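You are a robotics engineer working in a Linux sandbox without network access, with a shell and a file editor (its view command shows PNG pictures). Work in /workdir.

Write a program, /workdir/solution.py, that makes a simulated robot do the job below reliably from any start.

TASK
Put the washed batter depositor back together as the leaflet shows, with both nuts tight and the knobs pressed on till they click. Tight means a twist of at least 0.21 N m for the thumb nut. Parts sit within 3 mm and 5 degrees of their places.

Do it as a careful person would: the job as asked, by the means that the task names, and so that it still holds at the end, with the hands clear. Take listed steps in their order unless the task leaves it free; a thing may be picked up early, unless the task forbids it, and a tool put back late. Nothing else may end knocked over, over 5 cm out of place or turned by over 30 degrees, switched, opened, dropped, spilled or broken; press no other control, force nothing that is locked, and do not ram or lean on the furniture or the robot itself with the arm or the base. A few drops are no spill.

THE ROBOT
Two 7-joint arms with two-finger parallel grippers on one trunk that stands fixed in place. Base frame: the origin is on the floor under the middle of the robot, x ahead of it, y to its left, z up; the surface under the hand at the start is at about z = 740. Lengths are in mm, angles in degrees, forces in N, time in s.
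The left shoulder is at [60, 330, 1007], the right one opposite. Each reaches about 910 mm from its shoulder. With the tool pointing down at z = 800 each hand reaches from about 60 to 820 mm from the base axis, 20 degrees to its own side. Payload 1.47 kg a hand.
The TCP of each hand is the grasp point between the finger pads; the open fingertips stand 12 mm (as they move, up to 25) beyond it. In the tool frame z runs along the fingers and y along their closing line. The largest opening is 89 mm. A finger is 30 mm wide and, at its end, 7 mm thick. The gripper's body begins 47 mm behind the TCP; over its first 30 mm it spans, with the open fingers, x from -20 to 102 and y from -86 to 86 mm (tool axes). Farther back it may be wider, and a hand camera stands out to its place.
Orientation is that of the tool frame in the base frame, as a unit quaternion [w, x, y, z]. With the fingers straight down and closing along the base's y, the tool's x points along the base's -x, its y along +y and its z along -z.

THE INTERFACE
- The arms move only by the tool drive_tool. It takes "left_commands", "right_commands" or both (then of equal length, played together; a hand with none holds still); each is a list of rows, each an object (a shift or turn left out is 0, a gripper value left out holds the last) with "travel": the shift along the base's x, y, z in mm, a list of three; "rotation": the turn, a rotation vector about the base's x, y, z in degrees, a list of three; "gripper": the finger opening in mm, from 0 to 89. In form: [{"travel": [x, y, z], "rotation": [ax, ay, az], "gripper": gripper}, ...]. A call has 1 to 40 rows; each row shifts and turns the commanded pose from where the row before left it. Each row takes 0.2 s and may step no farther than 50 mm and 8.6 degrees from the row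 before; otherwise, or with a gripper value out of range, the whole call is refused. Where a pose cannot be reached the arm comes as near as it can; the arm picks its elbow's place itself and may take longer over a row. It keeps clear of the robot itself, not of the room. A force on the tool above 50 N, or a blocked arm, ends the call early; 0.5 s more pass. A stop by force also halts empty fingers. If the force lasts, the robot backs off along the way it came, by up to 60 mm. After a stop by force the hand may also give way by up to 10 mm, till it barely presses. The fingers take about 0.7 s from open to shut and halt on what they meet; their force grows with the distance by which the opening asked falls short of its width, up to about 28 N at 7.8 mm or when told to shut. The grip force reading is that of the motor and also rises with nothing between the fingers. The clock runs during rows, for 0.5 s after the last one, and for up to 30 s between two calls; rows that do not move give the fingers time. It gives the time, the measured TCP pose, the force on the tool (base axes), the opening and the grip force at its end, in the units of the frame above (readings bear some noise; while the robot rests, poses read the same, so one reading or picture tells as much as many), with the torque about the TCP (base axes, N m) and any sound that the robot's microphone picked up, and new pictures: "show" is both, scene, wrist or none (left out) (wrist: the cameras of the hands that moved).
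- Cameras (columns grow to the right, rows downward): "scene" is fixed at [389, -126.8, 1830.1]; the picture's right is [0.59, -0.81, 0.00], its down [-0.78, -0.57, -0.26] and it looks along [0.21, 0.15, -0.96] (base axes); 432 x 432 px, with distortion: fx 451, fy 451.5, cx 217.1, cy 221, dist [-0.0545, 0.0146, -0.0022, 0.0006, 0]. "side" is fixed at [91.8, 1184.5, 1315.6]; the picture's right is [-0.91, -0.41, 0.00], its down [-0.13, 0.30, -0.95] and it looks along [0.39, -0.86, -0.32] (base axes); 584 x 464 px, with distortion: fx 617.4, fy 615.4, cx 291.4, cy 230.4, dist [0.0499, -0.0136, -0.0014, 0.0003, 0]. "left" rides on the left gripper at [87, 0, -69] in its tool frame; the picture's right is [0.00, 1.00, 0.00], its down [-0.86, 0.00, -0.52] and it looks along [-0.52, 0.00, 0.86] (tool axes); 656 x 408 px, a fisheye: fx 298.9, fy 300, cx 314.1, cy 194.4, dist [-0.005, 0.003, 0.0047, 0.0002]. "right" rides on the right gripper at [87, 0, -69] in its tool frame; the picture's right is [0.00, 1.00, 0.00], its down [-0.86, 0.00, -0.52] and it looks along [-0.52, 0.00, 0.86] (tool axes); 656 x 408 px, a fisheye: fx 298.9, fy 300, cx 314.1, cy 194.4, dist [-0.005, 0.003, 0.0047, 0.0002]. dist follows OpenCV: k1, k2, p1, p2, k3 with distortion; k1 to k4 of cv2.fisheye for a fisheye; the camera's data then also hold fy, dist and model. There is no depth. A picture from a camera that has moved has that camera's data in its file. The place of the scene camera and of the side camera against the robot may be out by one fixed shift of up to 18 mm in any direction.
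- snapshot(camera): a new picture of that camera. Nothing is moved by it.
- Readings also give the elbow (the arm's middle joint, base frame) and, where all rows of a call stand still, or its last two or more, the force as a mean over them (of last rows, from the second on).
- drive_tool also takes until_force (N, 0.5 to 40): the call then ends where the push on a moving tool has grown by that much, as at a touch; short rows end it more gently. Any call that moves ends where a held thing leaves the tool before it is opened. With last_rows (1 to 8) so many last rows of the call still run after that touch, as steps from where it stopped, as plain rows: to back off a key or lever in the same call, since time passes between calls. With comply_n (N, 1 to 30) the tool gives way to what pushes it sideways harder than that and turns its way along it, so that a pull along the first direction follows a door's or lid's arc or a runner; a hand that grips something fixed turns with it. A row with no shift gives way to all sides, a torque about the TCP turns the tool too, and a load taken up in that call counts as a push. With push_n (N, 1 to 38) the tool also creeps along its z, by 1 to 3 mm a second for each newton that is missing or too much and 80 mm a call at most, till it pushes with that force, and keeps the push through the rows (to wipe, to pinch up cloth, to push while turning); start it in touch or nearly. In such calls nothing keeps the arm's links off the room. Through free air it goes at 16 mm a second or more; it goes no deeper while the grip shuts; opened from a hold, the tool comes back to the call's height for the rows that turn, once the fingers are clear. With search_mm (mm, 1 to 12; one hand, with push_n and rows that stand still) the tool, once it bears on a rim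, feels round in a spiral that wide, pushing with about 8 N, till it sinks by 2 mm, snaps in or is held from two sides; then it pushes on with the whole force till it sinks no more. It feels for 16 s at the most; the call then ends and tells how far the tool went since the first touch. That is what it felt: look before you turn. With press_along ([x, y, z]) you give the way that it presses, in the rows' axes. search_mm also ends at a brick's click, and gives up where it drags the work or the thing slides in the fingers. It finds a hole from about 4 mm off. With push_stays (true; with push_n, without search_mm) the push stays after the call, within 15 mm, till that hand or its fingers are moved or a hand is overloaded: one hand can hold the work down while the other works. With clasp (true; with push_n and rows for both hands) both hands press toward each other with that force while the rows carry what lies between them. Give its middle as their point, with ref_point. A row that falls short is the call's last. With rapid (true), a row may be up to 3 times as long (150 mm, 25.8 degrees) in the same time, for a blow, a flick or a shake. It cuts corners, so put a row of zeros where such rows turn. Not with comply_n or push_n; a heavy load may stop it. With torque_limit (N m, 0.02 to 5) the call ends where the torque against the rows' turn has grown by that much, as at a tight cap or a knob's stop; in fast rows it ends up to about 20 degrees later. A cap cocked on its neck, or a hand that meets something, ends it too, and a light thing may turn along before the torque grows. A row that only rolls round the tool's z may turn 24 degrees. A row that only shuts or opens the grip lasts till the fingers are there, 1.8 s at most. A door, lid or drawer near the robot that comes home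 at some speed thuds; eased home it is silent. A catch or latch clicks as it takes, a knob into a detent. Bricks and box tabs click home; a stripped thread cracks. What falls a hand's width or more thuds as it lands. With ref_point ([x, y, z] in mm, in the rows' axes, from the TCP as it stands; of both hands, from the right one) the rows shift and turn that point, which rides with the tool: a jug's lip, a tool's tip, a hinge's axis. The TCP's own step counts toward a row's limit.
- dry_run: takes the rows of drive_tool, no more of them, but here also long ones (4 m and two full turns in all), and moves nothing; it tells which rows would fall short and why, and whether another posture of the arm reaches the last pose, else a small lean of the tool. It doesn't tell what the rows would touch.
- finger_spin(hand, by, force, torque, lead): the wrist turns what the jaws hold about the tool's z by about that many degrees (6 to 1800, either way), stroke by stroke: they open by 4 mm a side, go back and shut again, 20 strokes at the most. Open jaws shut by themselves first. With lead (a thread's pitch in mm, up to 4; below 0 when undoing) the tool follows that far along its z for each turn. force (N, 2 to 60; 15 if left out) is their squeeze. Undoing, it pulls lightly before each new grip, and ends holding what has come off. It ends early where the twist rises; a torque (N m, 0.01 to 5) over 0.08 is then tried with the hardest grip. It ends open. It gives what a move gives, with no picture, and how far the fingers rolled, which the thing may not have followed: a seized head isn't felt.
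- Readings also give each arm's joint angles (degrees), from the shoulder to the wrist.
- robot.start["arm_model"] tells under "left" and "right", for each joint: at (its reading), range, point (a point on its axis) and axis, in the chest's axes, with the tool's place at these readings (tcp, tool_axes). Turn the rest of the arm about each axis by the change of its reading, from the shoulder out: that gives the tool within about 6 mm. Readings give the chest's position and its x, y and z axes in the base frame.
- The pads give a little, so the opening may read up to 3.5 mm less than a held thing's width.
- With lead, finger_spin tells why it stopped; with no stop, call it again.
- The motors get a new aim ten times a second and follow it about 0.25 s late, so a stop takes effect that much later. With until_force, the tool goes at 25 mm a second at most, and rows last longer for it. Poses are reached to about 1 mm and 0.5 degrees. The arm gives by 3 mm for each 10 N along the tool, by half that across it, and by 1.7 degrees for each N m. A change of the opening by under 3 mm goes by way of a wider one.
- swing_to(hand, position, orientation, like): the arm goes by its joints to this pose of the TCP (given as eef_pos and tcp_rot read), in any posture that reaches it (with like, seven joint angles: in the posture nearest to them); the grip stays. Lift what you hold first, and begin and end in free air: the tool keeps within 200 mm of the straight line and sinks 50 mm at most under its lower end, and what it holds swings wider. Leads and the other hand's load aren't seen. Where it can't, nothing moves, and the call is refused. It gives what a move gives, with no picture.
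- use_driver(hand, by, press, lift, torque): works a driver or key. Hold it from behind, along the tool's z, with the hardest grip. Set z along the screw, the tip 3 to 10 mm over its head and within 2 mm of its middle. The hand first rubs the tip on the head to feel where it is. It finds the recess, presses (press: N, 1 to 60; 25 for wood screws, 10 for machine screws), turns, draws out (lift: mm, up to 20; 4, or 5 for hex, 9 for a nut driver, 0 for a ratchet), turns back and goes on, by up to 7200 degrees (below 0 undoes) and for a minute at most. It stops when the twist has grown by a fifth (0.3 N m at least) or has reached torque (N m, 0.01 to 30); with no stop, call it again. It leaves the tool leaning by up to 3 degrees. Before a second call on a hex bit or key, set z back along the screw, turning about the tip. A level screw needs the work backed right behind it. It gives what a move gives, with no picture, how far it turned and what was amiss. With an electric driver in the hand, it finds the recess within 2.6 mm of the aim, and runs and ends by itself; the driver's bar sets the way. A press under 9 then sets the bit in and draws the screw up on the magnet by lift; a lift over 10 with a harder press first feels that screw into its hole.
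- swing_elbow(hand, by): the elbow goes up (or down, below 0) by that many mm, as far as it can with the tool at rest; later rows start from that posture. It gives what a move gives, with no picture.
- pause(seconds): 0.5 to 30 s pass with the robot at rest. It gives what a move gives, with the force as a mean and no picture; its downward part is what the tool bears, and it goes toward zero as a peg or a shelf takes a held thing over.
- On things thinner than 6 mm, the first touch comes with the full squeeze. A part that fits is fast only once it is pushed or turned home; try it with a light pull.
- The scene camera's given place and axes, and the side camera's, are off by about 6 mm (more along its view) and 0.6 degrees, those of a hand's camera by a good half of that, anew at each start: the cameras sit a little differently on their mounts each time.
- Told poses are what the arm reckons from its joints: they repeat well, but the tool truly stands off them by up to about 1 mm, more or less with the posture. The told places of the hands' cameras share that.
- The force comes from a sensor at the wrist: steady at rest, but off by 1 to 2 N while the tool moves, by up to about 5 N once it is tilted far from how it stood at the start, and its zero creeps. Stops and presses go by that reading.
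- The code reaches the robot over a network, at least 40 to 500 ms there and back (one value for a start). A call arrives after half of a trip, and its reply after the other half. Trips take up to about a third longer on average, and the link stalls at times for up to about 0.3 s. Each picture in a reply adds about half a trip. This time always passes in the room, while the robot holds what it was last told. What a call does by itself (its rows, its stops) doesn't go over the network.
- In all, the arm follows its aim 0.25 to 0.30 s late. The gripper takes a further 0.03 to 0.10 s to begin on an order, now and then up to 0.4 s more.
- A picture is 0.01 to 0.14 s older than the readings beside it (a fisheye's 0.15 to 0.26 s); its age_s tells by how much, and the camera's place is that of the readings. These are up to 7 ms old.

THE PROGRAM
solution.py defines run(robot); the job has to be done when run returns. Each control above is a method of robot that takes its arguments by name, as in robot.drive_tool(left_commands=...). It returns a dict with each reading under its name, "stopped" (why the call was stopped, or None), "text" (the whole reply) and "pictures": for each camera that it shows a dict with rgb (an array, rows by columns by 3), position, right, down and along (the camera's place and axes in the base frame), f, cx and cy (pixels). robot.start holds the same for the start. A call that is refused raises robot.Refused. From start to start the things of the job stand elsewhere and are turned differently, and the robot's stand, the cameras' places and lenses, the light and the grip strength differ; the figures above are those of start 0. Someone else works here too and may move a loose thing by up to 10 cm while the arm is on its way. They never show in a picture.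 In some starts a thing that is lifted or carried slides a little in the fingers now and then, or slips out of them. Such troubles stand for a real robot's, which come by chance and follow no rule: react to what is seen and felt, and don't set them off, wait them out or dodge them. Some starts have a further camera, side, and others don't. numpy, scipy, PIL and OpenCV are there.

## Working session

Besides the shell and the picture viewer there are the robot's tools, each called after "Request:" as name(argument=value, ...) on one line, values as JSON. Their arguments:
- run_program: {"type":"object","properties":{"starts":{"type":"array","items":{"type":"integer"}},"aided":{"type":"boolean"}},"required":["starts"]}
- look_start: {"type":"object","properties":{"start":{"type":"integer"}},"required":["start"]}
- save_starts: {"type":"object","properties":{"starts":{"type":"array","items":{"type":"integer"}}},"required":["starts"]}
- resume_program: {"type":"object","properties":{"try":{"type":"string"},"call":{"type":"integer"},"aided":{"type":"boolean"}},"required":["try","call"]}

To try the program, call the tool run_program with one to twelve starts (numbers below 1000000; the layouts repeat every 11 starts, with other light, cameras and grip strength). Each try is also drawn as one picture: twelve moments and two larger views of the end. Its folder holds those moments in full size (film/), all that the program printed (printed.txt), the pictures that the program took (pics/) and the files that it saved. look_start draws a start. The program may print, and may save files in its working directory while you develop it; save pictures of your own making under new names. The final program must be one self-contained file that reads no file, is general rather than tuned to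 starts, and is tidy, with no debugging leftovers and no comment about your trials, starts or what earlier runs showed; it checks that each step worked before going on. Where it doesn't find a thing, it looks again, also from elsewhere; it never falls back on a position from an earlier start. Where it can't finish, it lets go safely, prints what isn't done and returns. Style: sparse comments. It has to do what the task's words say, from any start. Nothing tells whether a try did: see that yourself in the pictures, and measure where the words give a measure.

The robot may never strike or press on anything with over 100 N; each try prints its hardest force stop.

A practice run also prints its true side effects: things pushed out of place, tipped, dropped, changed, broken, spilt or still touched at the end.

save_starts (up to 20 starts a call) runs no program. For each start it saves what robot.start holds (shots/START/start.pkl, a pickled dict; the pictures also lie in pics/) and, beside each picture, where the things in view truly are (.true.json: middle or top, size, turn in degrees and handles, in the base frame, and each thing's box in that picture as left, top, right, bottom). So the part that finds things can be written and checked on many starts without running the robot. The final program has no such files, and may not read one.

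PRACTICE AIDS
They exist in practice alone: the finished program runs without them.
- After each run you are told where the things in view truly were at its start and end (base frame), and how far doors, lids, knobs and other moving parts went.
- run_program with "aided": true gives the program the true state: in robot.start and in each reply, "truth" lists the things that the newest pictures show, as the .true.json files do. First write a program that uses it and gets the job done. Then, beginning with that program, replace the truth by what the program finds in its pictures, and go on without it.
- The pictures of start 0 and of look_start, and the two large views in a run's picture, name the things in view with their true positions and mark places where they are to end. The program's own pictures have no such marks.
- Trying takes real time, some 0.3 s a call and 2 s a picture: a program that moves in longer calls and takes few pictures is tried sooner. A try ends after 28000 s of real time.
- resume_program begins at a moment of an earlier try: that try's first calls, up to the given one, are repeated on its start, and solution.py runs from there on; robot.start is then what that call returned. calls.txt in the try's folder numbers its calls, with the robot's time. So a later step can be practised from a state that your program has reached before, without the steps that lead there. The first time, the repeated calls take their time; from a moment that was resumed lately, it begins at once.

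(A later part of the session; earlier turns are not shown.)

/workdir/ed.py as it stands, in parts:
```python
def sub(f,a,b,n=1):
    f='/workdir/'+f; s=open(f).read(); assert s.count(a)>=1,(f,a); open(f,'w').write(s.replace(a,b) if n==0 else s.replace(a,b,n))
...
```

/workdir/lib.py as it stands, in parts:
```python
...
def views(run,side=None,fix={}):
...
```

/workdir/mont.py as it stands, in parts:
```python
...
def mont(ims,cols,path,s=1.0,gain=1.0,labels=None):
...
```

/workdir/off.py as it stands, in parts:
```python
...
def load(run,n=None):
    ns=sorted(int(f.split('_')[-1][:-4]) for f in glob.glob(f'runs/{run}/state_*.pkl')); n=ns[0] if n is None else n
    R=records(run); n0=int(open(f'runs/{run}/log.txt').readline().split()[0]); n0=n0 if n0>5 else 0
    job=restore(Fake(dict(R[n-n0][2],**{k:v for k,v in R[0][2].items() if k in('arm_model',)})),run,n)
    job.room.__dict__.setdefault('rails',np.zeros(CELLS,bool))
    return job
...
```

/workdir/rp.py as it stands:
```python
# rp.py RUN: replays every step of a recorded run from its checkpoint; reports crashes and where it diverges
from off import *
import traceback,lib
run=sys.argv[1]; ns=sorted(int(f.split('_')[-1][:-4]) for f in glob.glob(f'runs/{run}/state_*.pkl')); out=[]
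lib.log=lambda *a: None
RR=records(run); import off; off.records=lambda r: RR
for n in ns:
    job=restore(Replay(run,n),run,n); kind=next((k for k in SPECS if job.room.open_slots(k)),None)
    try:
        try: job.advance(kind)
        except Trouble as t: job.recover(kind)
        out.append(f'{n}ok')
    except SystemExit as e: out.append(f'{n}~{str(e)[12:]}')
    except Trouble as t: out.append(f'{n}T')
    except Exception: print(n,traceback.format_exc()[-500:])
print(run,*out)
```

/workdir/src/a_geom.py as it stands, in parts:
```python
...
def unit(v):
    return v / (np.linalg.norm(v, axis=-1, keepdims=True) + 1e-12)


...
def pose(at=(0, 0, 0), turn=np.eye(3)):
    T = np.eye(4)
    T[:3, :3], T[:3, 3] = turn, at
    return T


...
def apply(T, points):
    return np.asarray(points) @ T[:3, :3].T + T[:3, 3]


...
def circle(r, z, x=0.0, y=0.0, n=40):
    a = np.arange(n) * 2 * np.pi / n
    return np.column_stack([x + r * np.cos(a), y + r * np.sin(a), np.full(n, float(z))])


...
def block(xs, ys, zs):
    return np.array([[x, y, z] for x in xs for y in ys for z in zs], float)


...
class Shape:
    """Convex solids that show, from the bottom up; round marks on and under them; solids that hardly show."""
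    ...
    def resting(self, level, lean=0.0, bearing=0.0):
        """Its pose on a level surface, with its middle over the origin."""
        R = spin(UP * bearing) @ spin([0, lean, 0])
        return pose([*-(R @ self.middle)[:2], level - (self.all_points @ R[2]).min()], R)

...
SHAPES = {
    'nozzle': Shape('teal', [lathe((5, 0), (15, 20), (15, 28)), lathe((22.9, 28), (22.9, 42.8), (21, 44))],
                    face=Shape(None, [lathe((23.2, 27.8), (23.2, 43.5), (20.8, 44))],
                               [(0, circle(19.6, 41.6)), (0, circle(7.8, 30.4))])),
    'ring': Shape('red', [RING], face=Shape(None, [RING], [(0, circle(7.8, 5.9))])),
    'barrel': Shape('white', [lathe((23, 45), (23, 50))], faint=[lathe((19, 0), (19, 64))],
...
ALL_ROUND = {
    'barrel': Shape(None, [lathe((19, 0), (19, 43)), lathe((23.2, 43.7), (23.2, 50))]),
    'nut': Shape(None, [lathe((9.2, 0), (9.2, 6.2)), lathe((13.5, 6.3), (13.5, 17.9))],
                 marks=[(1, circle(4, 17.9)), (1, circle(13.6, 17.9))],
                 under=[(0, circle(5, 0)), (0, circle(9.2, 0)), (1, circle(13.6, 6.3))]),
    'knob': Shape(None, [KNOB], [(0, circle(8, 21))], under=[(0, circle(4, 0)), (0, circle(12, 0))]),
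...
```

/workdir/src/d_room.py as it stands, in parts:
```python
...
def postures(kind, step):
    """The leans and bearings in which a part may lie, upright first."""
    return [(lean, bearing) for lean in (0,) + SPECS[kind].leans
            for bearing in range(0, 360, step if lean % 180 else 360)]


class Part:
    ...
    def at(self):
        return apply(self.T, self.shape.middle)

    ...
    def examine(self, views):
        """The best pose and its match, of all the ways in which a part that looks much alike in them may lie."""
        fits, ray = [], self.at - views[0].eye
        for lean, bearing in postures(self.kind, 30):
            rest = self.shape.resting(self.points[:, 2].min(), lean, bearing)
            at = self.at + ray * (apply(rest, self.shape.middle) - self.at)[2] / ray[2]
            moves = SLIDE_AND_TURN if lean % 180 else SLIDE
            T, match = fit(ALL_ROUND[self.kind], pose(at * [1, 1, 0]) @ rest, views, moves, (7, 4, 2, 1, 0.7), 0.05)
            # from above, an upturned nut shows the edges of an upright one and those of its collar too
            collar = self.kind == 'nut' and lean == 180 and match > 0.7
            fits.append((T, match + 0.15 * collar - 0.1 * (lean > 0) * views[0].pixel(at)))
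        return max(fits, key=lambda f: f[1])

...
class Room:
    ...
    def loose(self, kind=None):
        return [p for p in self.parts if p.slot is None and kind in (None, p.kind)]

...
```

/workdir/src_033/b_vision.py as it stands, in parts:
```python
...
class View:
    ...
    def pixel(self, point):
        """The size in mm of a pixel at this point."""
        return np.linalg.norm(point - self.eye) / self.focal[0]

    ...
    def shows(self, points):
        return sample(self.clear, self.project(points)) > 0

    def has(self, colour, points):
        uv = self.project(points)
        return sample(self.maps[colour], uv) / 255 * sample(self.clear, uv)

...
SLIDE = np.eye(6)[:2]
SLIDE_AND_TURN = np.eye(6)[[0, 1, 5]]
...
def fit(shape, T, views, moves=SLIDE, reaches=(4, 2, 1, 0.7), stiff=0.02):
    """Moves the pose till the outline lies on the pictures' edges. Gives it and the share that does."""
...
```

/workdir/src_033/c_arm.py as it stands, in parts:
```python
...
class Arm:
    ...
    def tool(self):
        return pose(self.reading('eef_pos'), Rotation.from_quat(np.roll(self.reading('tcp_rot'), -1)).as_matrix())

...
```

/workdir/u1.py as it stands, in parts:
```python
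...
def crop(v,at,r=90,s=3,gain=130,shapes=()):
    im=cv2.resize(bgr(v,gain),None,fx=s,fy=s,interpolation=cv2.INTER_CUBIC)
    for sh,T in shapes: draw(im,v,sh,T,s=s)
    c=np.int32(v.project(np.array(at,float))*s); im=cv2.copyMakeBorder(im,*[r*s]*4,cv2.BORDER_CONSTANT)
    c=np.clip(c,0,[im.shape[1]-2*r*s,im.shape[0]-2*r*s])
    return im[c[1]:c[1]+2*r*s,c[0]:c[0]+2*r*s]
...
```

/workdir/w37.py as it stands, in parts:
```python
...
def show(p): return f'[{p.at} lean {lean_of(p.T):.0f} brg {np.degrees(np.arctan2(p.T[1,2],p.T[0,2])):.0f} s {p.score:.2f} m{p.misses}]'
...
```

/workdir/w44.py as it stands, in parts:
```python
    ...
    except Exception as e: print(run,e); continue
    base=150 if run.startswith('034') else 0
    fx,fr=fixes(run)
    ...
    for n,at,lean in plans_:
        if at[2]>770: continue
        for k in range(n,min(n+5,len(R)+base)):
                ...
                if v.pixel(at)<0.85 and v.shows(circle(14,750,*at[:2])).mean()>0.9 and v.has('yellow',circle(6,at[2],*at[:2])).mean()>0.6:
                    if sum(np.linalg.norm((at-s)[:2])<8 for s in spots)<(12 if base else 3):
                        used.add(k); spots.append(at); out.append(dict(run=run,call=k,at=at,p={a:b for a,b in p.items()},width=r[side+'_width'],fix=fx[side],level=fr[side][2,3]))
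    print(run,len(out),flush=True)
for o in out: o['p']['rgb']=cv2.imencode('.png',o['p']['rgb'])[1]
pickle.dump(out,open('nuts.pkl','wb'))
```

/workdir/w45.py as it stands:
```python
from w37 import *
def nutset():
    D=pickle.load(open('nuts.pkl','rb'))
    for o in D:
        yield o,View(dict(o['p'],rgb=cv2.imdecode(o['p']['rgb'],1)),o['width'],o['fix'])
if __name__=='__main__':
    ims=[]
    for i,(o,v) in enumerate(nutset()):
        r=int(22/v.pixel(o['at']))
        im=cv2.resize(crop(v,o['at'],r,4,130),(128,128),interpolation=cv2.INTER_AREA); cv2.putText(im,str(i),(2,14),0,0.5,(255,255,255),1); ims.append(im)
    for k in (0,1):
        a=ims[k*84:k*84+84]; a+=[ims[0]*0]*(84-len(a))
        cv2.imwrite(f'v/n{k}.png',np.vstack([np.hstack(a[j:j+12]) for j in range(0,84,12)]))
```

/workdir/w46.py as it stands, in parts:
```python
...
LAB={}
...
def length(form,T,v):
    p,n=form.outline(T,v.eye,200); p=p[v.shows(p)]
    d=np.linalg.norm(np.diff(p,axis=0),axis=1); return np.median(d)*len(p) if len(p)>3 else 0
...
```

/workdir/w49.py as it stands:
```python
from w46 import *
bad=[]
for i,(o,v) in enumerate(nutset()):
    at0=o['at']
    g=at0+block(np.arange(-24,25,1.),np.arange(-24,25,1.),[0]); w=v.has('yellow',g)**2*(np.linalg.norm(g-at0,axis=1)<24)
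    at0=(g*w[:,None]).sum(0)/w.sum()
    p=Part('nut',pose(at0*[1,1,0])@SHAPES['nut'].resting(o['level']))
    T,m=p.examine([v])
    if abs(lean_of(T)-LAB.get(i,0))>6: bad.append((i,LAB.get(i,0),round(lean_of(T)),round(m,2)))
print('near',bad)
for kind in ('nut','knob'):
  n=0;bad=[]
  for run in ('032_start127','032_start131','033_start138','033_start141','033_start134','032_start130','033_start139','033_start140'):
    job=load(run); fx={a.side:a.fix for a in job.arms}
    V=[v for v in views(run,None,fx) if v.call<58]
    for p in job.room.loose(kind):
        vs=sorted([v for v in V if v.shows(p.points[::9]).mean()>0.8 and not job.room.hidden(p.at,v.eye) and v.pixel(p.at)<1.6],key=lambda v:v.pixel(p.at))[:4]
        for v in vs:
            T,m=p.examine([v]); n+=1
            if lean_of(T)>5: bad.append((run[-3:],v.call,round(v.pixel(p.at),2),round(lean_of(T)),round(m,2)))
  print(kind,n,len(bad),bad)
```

```bash
cd /workdir && ./C 036_start145 590 632 | grep -v "^[0-9]*     " | cut -c1-170; cat > w53.py <<'EOF'
from w37 import *
run='036_start145'; job=load(run,598)
p=job.room.loose('nut')[0]; print(show(p))
fx={a.side:a.fix for a in job.arms}
V=[v for v in views(run,None,fx) if 590<=v.call<=632 and v.shows(p.at[None]+[0,0,9])[0] or 605<v.call<625]
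print([(v.call,round(v.pixel(p.at),2)) for v in V])
ims=[]
for v in V[:8]:
    T,m=p.examine([v]); print(v.call,show(Part('nut',T,m)))
    c=p.at if v.call<612 else v.tool[:3,3] if v.call<626 else [520,-90,750]
    ims.append(crop(v,c,55,3,130,[(ALL_ROUND['nut'],p.T)] if v.call<612 else []))
mont(ims,4,'v/a.png')
EOF
python3 w53.py
```

```text
595   sight 1 [804.91 357.75 740.97] 0.72 free [805.   357.91 741.36] 0.14 0.7
595 plan piston [804.91 357.75 789.97] 0 left 5.2 [ 0. 18.] 26 -62.0 [-82.56  18.  ] 0 
597   sight 2 [805.   357.75 740.97] 0.72 free [805.14 357.85 741.4 ] 0.09 0.73
600   grip piston 14.9 23.2 [ 0.32  0.25 -0.34]
601   in hand [-0.07  0.01  0.22] 0.14 0.57
606   in hand [-0.77 -0.05  1.03] 0.61 0.67
609   lowered [ 0.7  -0.63  0.33] [ 0.1 -0.2  0.4]
612   in slot piston [-0.21 -0.29 -0.19] 0.66 0.37
616   in slot piston [ 0.04 -0.45  0.1 ] 0.81 0.78
616 CHECKPOINT piston 2 1467.4
616 plan piston [548.98 557.53 789.53] 0 left 0.23 [-30.   0.] 26 62.0 [-127.56    0.  ] 0 
620   sight 1 [549.11 555.29 740.97] 0.75 free [548.85 555.53 740.21] 0.11 0.79
620 plan piston [549.11 555.29 789.97] 0 left 4.0 [-30.   0.] 26 62.0 [-127.56    0.  ] 0 
622   sight 2 [549.05 555.31 740.97] 0.74 free [548.89 555.6  740.53] 0.17 0.79
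625   grip piston 14.9 20.5 [ 0.05 -0.11  1.15]
626   in hand [-0.7  -0.08  1.16] 0.34 0.75
631   in hand [ 0.6  -0.13 10.77] 0.68 0.62
631   SLIDTraceback (most recent call last):
  File "/workdir/w53.py", line 2, in <module>
    run='036_start145'; job=load(run,598)
                            ~~~~^^^^^^^^^
  File "/workdir/off.py", line 13, in load
    job=restore(Fake(dict(R[n-n0][2],**{k:v for k,v in R[0][2].items() if k in('arm_model',)})),run,n)
  File "<string>", line 3, in restore
    binary_file = GzipFile(filename, gz_mode, compresslevel)
    fileobj = self.myfileobj = builtins.open(filename, mode or 'rb')
                               ~~~~~~~~~~~~~^^^^^^^^^^^^^^^^^^^^^^^^
FileNotFoundError: [Errno 2] No such file or directory: '/workdir/runs/036_start145/state_598.pkl'
```

```bash
cd /workdir && ./C 036_start145 425 457 | grep -v "^[0-9]*     " | cut -c1-170; ls runs/036_start145/state_4*; sed -i 's/load(run,598)/load(run,432)/; s/590<=v.call<=632/428<=v.call<=457/; s/605<v.call<625/436<v.call<450/; s/v.call<612/v.call<440/g; s/v.call<626/v.call<451/' w53.py; python3 w53.py
```

```text
427   in hand [-0.02 -0.05  0.42] 0.98 0.85
432 CHECKPOINT nut 1 959.9
432 plan nut [497.9  -94.11 753.95] 90 left 15.83 [ 47.59 -30.  ] 39 None [-97.5  60. ] 0 [522.34 -62.25]
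435   sight 1 [ 492.3  -100.36  754.77] 0.73 free [ 492.2  -100.54  754.54] 91.22 0.73
435 plan nut [498.53 -93.87 754.57] 91 left 19.92 [ 46.18 -30.  ] 39 None [-97.5   61.27] 0 [522.32 -72.35]
437   sight 2 [ 492.33 -100.12  755.18] 0.73 free [ 491.74 -100.85  754.14] 91.46 0.75
441   grip nut 27.9 27.8 [-0.15  0.19  0.38]
442   in hand [-0.69 -0.01  0.52] -0.16 0.76
452   in hand [ 0.07 -0.08  0.13] 1.81 0.64
457 CHECKPOINT nut 1 1003.9
457 plan nut [519.75 -90.15 749.53] 180 right 35.46 [ -7.5 -12. ] 39 None [-37.5  64. ] 104 [505.88 -79.17]
runs/036_start145/state_409.pkl
runs/036_start145/state_432.pkl
runs/036_start145/state_457.pkl
runs/036_start145/state_482.pkl
[[497.9 -94.1 753.9] lean 90 brg 48 s 1.60 m0]
[(432, np.float64(0.52)), (435, np.float64(0.61)), (437, np.float64(0.49)), (442, np.float64(0.45))]
432 [[497.9 -94.1 753.9] lean 90 brg 48 s 0.73 m0]
435 [[498.2 -94.1 753.9] lean 90 brg 45 s 0.66 m0]
437 [[498.2 -94.3 753.9] lean 90 brg 46 s 0.77 m0]
442 [[500.8 -90.4 753.9] lean 90 brg -133 s 0.66 m0]
```

```bash
cd /workdir && cat > w53.py <<'EOF'
from w37 import *
run='036_start145'; job=load(run,432)
p=job.room.loose('nut')[0]
fx={a.side:a.fix for a in job.arms}
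V=[v for v in views(run,None,fx) if 425<=v.call<=465]
print([v.call for v in V])
ims=[]
for v in V[:10]:
    c=p.at if 430<v.call<444 else apply(v.tool,[0,0,15]) if v.call<455 else np.array([520,-90,750.])
    ims.append(crop(v,c,50,3,130))
mont(ims,5,'v/a.png')
EOF
python3 w53.py; ./C 036_start145 450 457 | cut -c1-170
```

```text
[427, 432, 435, 437, 442, 452, 457, 465]
450     drive l 2  [522.1, -72.1, 798.0] F [-0.2, -1.1, -1.1] w 27.9 28.5 E 335  
451     swing l 0  [522.3, -71.9, 798.9] F [-0.6, -1.0, -0.9] w 27.9 27.7 E 263  
452     drive l 2 {'show': 'wrist'} [522.0, -72.1, 798.0] F [-0.4, -0.9, -1.2] w 27.9 27.6 E 263  
452   in hand [ 0.07 -0.08  0.13] 1.81 0.64
453     drive l 6 {'until_force': 4} [522.5, -72.1, 775.1] F [-0.4, -1.2, -0.8] w 27.9 27.8 E 260  
454     drive l 17 {'until_force': 3} [522.4, -72.5, 766.0] F [-0.1, -1.1, -0.1] w 27.9 27.4 E 259 stopped in row 10 (left hand): TOUCH 
455     drive l 1  [522.0, -72.3, 765.9] F [-0.3, -1.1, -0.5] w 35.3 0.1 E 259  
456     drive l 4  [521.6, -71.9, 810.5] F [-0.4, -1.0, -0.5] w 35.3 0.1 E 267  
457     drive l 2 {'show': 'wrist'} [521.9, -72.0, 810.4] F [-0.3, -1.1, -0.4] w 35.3 0.1 E 267  
457 CHECKPOINT nut 1 1003.9
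457 plan nut [519.75 -90.15 749.53] 180 right 35.46 [ -7.5 -12. ] 39 None [-37.5  64. ] 104 [505.88 -79.17]
```

View /workdir/v/a.png

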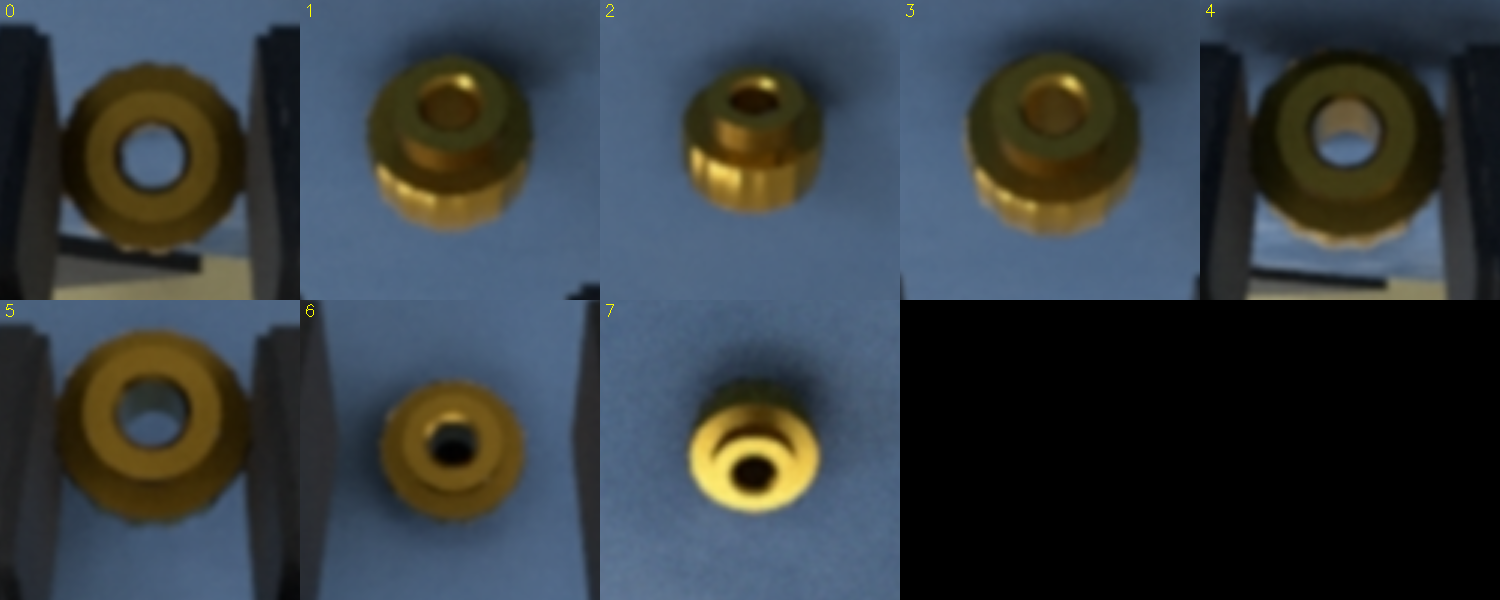

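```bash
cd /workdir && cp nuts.pkl nuts0.pkl && sed -i "s/^RUNS=.*/RUNS='035_start136 036_start144 036_start145 036_start148 036_start149 036_start151 036_start152 036_start153'.split()/; s/run.startswith('034')/run.startswith('035')/; s/^out=\[\]/out=pickle.load(open('nuts0.pkl','rb')); n0=len(out)/; s/for o in out: o\['p'\]/for o in out[n0:]: o['p']/; s/if at\[2\]>770: continue/if at[2]>770 or lean==0: continue/; s/<(12 if base else 3)/<4/" w44.py && python3 w44.py | tail -1 && cat > w54.py <<'EOF'
from w46 import *
HOLES={True:Shape(None,[circle(4,17.9)]),False:Shape(None,[circle(5,0)])}
res=[]
for i,(o,v) in enumerate(nutset()):
    at0=o['at']; shape=SHAPES['nut']
    g=at0+block(np.arange(-24,25,1.),np.arange(-24,25,1.),[0]); w=v.has('yellow',g)**2*(np.linalg.norm(g-at0,axis=1)<24)
    at0=(g*w[:,None]).sum(0)/w.sum(); ray=at0-v.eye; rows=[]
    for lean,b in postures('nut',30):
        rest=shape.resting(o['level'],lean,b); at=at0+ray*(apply(rest,shape.middle)-at0)[2]/ray[2]
        T,m=fit(ALL_ROUND['nut'],pose(at*[1,1,0])@rest,[v],SLIDE_AND_TURN if lean%180 else SLIDE,(7,4,2,1,.7),0.05)
        f=T[:3,2]@unit(v.eye-at)
        h=fit(HOLES[bool(f>0)],T,[v],SLIDE,(0.7,),1000)[1]
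        rows.append((lean,T,m,f,h,length(ALL_ROUND['nut'],T,v)))
    res.append((i,v.pixel(at0),rows))
pickle.dump(res,open('nutres2.pkl','wb'))
EOF
python3 w54.py; cat > w55.py <<'EOF'
from w46 import *
res=pickle.load(open('nutres2.pkl','rb'))
now=lambda r,px:r[2]+0.15*(r[0]==180 and r[2]>0.7)-0.1*(r[0]>0)*px
def hole(w): return lambda r,px:now(r,px)+w*((r[4] if abs(r[3])>0.25 else r[2])-r[2])
ims=[]; S=list(nutset())
for i,px,rows in res:
    best=[max(rows,key=lambda r:rule(r,px)) for rule in (now,hole(0.2),hole(0.4))]
    if min(b[1][:3,2]@best[0][1][:3,2] for b in best)<0.85 or (i<162 and abs(best[0][0]-LAB.get(i,0))>5):
        print(i,LAB.get(i,0),[(b[0],round(b[2],2),round(b[3],2),round(b[4],2)) for b in best])
        o,v=S[i]; r=int(22/px)
        col=np.vstack([cv2.resize(crop(v,o['at'],r,6,130,sh),(150,150),interpolation=cv2.INTER_AREA) for sh in ([],[(ALL_ROUND['nut'],best[0][1])],[(ALL_ROUND['nut'],best[2][1])])]); cv2.putText(col,str(i),(2,14),0,0.5,(255,255,255),1); ims.append(col)
cv2.imwrite('v/a.png',np.hstack(ims[:11]))
EOF
python3 w55.py | sed 's/np.float64//g'
```

```text
036_start153 198
9 0 [(47, (0.86), (0.96), (1.0)), (47, (0.86), (0.96), (1.0)), (47, (0.86), (0.96), (1.0))]
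74 90 [(47, (0.62), (0.48), (0.35)), (47, (0.62), (0.48), (0.35)), (47, (0.62), (0.48), (0.35))]
87 90 [(47, (0.68), (0.98), (0.09)), (90, (0.56), (-0.83), (0.58)), (90, (0.56), (-0.83), (0.58))]
109 0 [(0, (0.3), (0.78), (0.12)), (0, (0.3), (0.78), (0.12)), (90, (0.29), (0.18), (0.0))]
134 180 [(180, (0.87), (-1.0), (0.24)), (0, (0.88), (1.0), (0.9)), (0, (0.88), (1.0), (0.9))]
165 0 [(180, (0.91), (-1.0), (0.24)), (0, (0.86), (1.0), (1.0)), (0, (0.86), (1.0), (1.0))]
167 0 [(180, (0.94), (-1.0), (0.33)), (180, (0.94), (-1.0), (0.33)), (0, (0.83), (1.0), (0.87))]
172 0 [(90, (0.71), (0.86), (0.09)), (90, (0.64), (-0.85), (0.52)), (90, (0.64), (-0.85), (0.52))]
174 0 [(90, (0.67), (0.89), (0.1)), (90, (0.61), (-0.89), (0.52)), (90, (0.61), (-0.89), (0.52))]
187 0 [(180, (0.94), (-1.0), (0.44)), (180, (0.94), (-1.0), (0.44)), (0, (0.88), (1.0), (0.91))]
188 0 [(180, (0.79), (-1.0), (0.31)), (180, (0.79), (-1.0), (0.31)), (0, (0.49), (1.0), (1.0))]
192 0 [(180, (0.84), (-1.0), (0.03)), (0, (0.87), (1.0), (0.99)), (0, (0.87), (1.0), (0.99))]
195 0 [(47, (0.54), (0.83), (0.17)), (90, (0.53), (0.23), (0.1)), (90, (0.53), (0.23), (0.1))]
```

View /workdir/v/a.png

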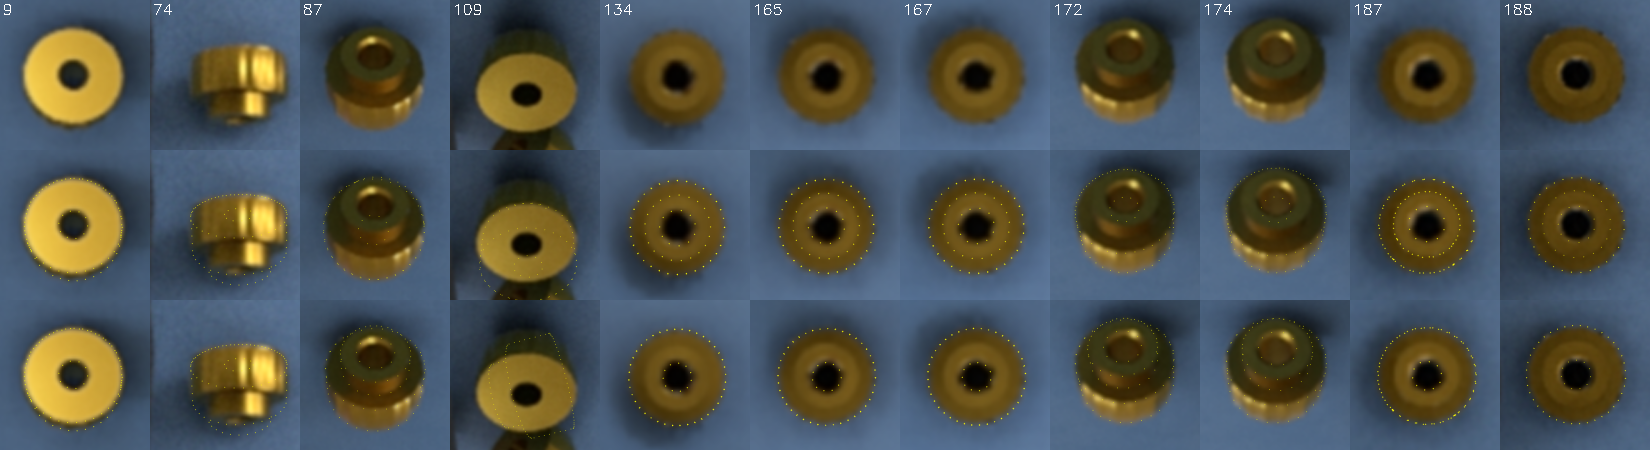

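```bash
cd /workdir && cat > w56.py <<'EOF'
from w46 import *
res=pickle.load(open('nutres2.pkl','rb'))
now=lambda r,px:r[2]+0.15*(r[0]==180 and r[2]>0.7)-0.1*(r[0]>0)*px
def mult(w): return lambda r,px:r[2]*(1+w*(r[3]<-0.3))-0.1*(r[0]>0)*px
for w in (0.15,0.25,0.35):
  print('w',w)
  for i,px,rows in res:
    best=[max(rows,key=lambda r:rule(r,px)) for rule in (now,mult(w))]
    if best[0][1][:3,2]@best[1][1][:3,2]<0.85: print('  ',i,LAB.get(i,0) if i<162 else '?',[(b[0],round(b[2],2),round(b[3],2)) for b in best])
EOF
python3 w56.py | sed 's/np.float64//g'
```

```text
w 0.15
   109 0 [(0, (0.3), (0.78)), (180, (0.3), (-0.78))]
   172 ? [(90, (0.71), (0.86)), (90, (0.64), (-0.85))]
   174 ? [(90, (0.67), (0.89)), (90, (0.61), (-0.89))]
w 0.25
   87 90 [(47, (0.68), (0.98)), (90, (0.56), (-0.83))]
   109 0 [(0, (0.3), (0.78)), (180, (0.3), (-0.78))]
   172 ? [(90, (0.71), (0.86)), (90, (0.64), (-0.85))]
   174 ? [(90, (0.67), (0.89)), (90, (0.61), (-0.89))]
w 0.35
   87 90 [(47, (0.68), (0.98)), (90, (0.56), (-0.83))]
   109 0 [(0, (0.3), (0.78)), (180, (0.3), (-0.78))]
   172 ? [(90, (0.71), (0.86)), (90, (0.64), (-0.85))]
   174 ? [(90, (0.67), (0.89)), (90, (0.61), (-0.89))]
```

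```bash
cd /workdir && python3 - <<'EOF'
from ed import *
sub('src/d_room.py',"""            # from above, an upturned nut shows the edges of an upright one and those of its collar too
            collar = self.kind == 'nut' and lean == 180 and match > 0.7
            fits.append((T, match + 0.15 * collar - 0.1 * (lean > 0) * views[0].pixel(at)))
""","""            if self.kind == 'nut' and T[:3, 2] @ unit(ray) > 0.3:
                match *= 1.25  # its collar side shows the edges of its top side and fainter ones besides
            fits.append((T, match - 0.1 * (lean > 0) * views[0].pixel(at)))
""")
EOF
cp nuts0.pkl nuts.pkl; python3 w49.py | sed 's/np.float64//g'
```

```text
near [(9, 0, 47, (0.79)), (74, 90, 47, (0.49)), (109, 0, 90, (0.31))]
nut 64 0 []
knob 93 1 [('127', 21, (1.1), 180, (0.77))]
```

```bash
cd /workdir && rm -rf src_037 && cp -r src src_037 && (timeout 280 python3 rp.py 036_start151 | tail -5 & timeout 280 python3 rp.py 036_start153 | tail -5; wait); python3 final.py; cp solution.py final_037.py; diff final_031.py solution.py; awk 'length>120' solution.py | wc -l; python3 -m pyflakes solution.py; grep -nE "log\(|checkpoint|open\(|pickle|truth" solution.py; tail -14 solution.py
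```

```text
036_start153 66ok 83ok 99ok 119ok 146ok 156ok 177ok 207ok 235ok 259ok 283ok 302ok 330ok 360ok 386ok 412ok 434ok 440ok 470ok 492ok 515ok 553ok 584ok 604ok 630ok 657ok 686ok 714ok 738ok 759ok
036_start151 70ok 95ok 114ok 133ok 145ok 173ok 198ok 222ok 246ok 272ok 299ok 320ok 344ok 374ok 404ok 440ok 463ok 485ok 504ok 522ok 537~549 555ok 580ok 599ok 625ok 645ok 684ok 714ok 740ok 766ok 795ok 820ok 837ok 864ok 892ok 916ok 940ok
drop_in unused {'goal'}
undefined set()
2124 lines; longest 120 over 130: 0 over 120: 0
180c180
<     'nut': Shape(None, [lathe((8, 0), (8, 6)), lathe((13.7, 6.2), (13.7, 17.9))],
---
>     'nut': Shape(None, [lathe((9.2, 0), (9.2, 6.2)), lathe((13.5, 6.3), (13.5, 17.9))],
182c182
<                  under=[(0, circle(4, 0)), (0, circle(8, 0)), (1, circle(13.6, 6.2))]),
---
>                  under=[(0, circle(5, 0)), (0, circle(9.2, 0)), (1, circle(13.6, 6.3))]),
197c197
<     'nut': Spec(28, 12.0, 3, 7, 0, 133.0, 16, (-STUD, STUD), (49, 90, 180)),
---
>     'nut': Spec(28, 12.0, 3, 7, 0, 133.0, 16, (-STUD, STUD), (47, 90, 180)),
564a565
> FLANGE, WRIST = 247.0, 76.0  # the wrist stands so far behind the TCP and so far beside the tool's axis
641,642c642,643
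<         flange = tools[..., :3, 3] - 247 * z - self.shoulder
<         wrist = flange - 76 * unit(flange - (flange * z).sum(-1, keepdims=True) * z)
---
>         flange = tools[..., :3, 3] - FLANGE * z - self.shoulder
>         wrist = flange - WRIST * unit(flange - (flange * z).sum(-1, keepdims=True) * z)
736c737
<                 raise Trouble('the arm fell short')
---
>                 raise Trouble('the hand is not where it has to be')
910c911,913
<             T, match = fit(ALL_ROUND[self.kind], pose(at * [1, 1, 0]) @ rest, views, moves, stiff=0.05)
---
>             T, match = fit(ALL_ROUND[self.kind], pose(at * [1, 1, 0]) @ rest, views, moves, (7, 4, 2, 1, 0.7), 0.05)
>             if self.kind == 'nut' and T[:3, 2] @ unit(ray) > 0.3:
>                 match *= 1.25  # its collar side shows the edges of its top side and fainter ones besides
1259c1262,1264
<         for point in (wrist, 0.7 * wrist + 0.3 * elbow):
---
>         # with the tool leaning far, the wrist may flip to the underside of its flange
>         flipped = (tools @ [0, 0, -FLANGE, 1])[:, :3] - WRIST * tools[:, :3, 0] * np.sign(tools[:, 2:3, 0])
>         for point in (wrist, 0.7 * wrist + 0.3 * elbow, np.where(abs(tools[:, 2:3, 0]) > 0.7, flipped, wrist)):
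1317c1322
<     bearing = np.degrees(np.arctan2(axis[1], axis[0]))
---
>     bearing, price = np.degrees(np.arctan2(axis[1], axis[0])), 22 + 8 * part.relays
1331c1336
<                     width, askew = np.ptp(across), abs(np.sin(np.radians(2 * turn)))
---
>                     width, awkward = np.ptp(across), 6 * abs(np.sin(np.radians(2 * turn))) + abs(tilt) / 20
1334c1339
<                     yield Grip(width, np.linalg.inv(T) @ tool, lean, 22, True), tool[None], 6 * askew + abs(tilt) / 20
---
>                     yield Grip(width, np.linalg.inv(T) @ tool, lean, price, True), tool[None], awkward
1786c1791
<             if part.kind in FLAT + ('nozzle',) or part.misses or part.relays or x < -130 or abs(y) > 240:
---
>             if part.kind in FLAT + ('nozzle',) or part.misses + part.relays > 5 or x < -130 or abs(y) > 240:
1825c1830,1834
<             T, match = self.sight(arm, same[0], [view])
---
>             guesses = [same[0]]
>             if part.kind == 'nozzle':  # lying, it has much the same outline however it is turned
>                 others = self.room.spot(view, part.kind, arm.frame[2, 3], zone_round(part.at, 30))
>                 guesses += filter(same[0].clashes, [part] + others)
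>             T, match = max((self.sight(arm, guess, [view]) for guess in guesses), key=lambda f: f[1])
1882c1891
<         part.misses, part.tried = part.misses - 1, ()
---
>         part.misses, part.tried = 0, ()
2080c2089
<             if tries[kind] > 14 + 4 * len(SPECS[kind].slots) or self.vain_searches > 6:
---
>             if tries[kind] > 20 + 4 * len(SPECS[kind].slots) or self.vain_searches > 6:
0
    def left_undone(self):
        counts = {kind: len(self.room.open_slots(kind) if self.room else spec.slots) for kind, spec in SPECS.items()}
        return ', '.join(f'{count} x {kind}' for kind, count in counts.items() if count)


def run(robot):
    job = Job(robot)
    try:
        job.survey()
        job.assemble()
        print('The depositor is put together.')
    except Trouble as trouble:
        print(f'Not finished, as {trouble}. Not fitted: {job.left_undone()}.')
    job.persist(job.withdraw)
python3.13: No module named pyflakes
```

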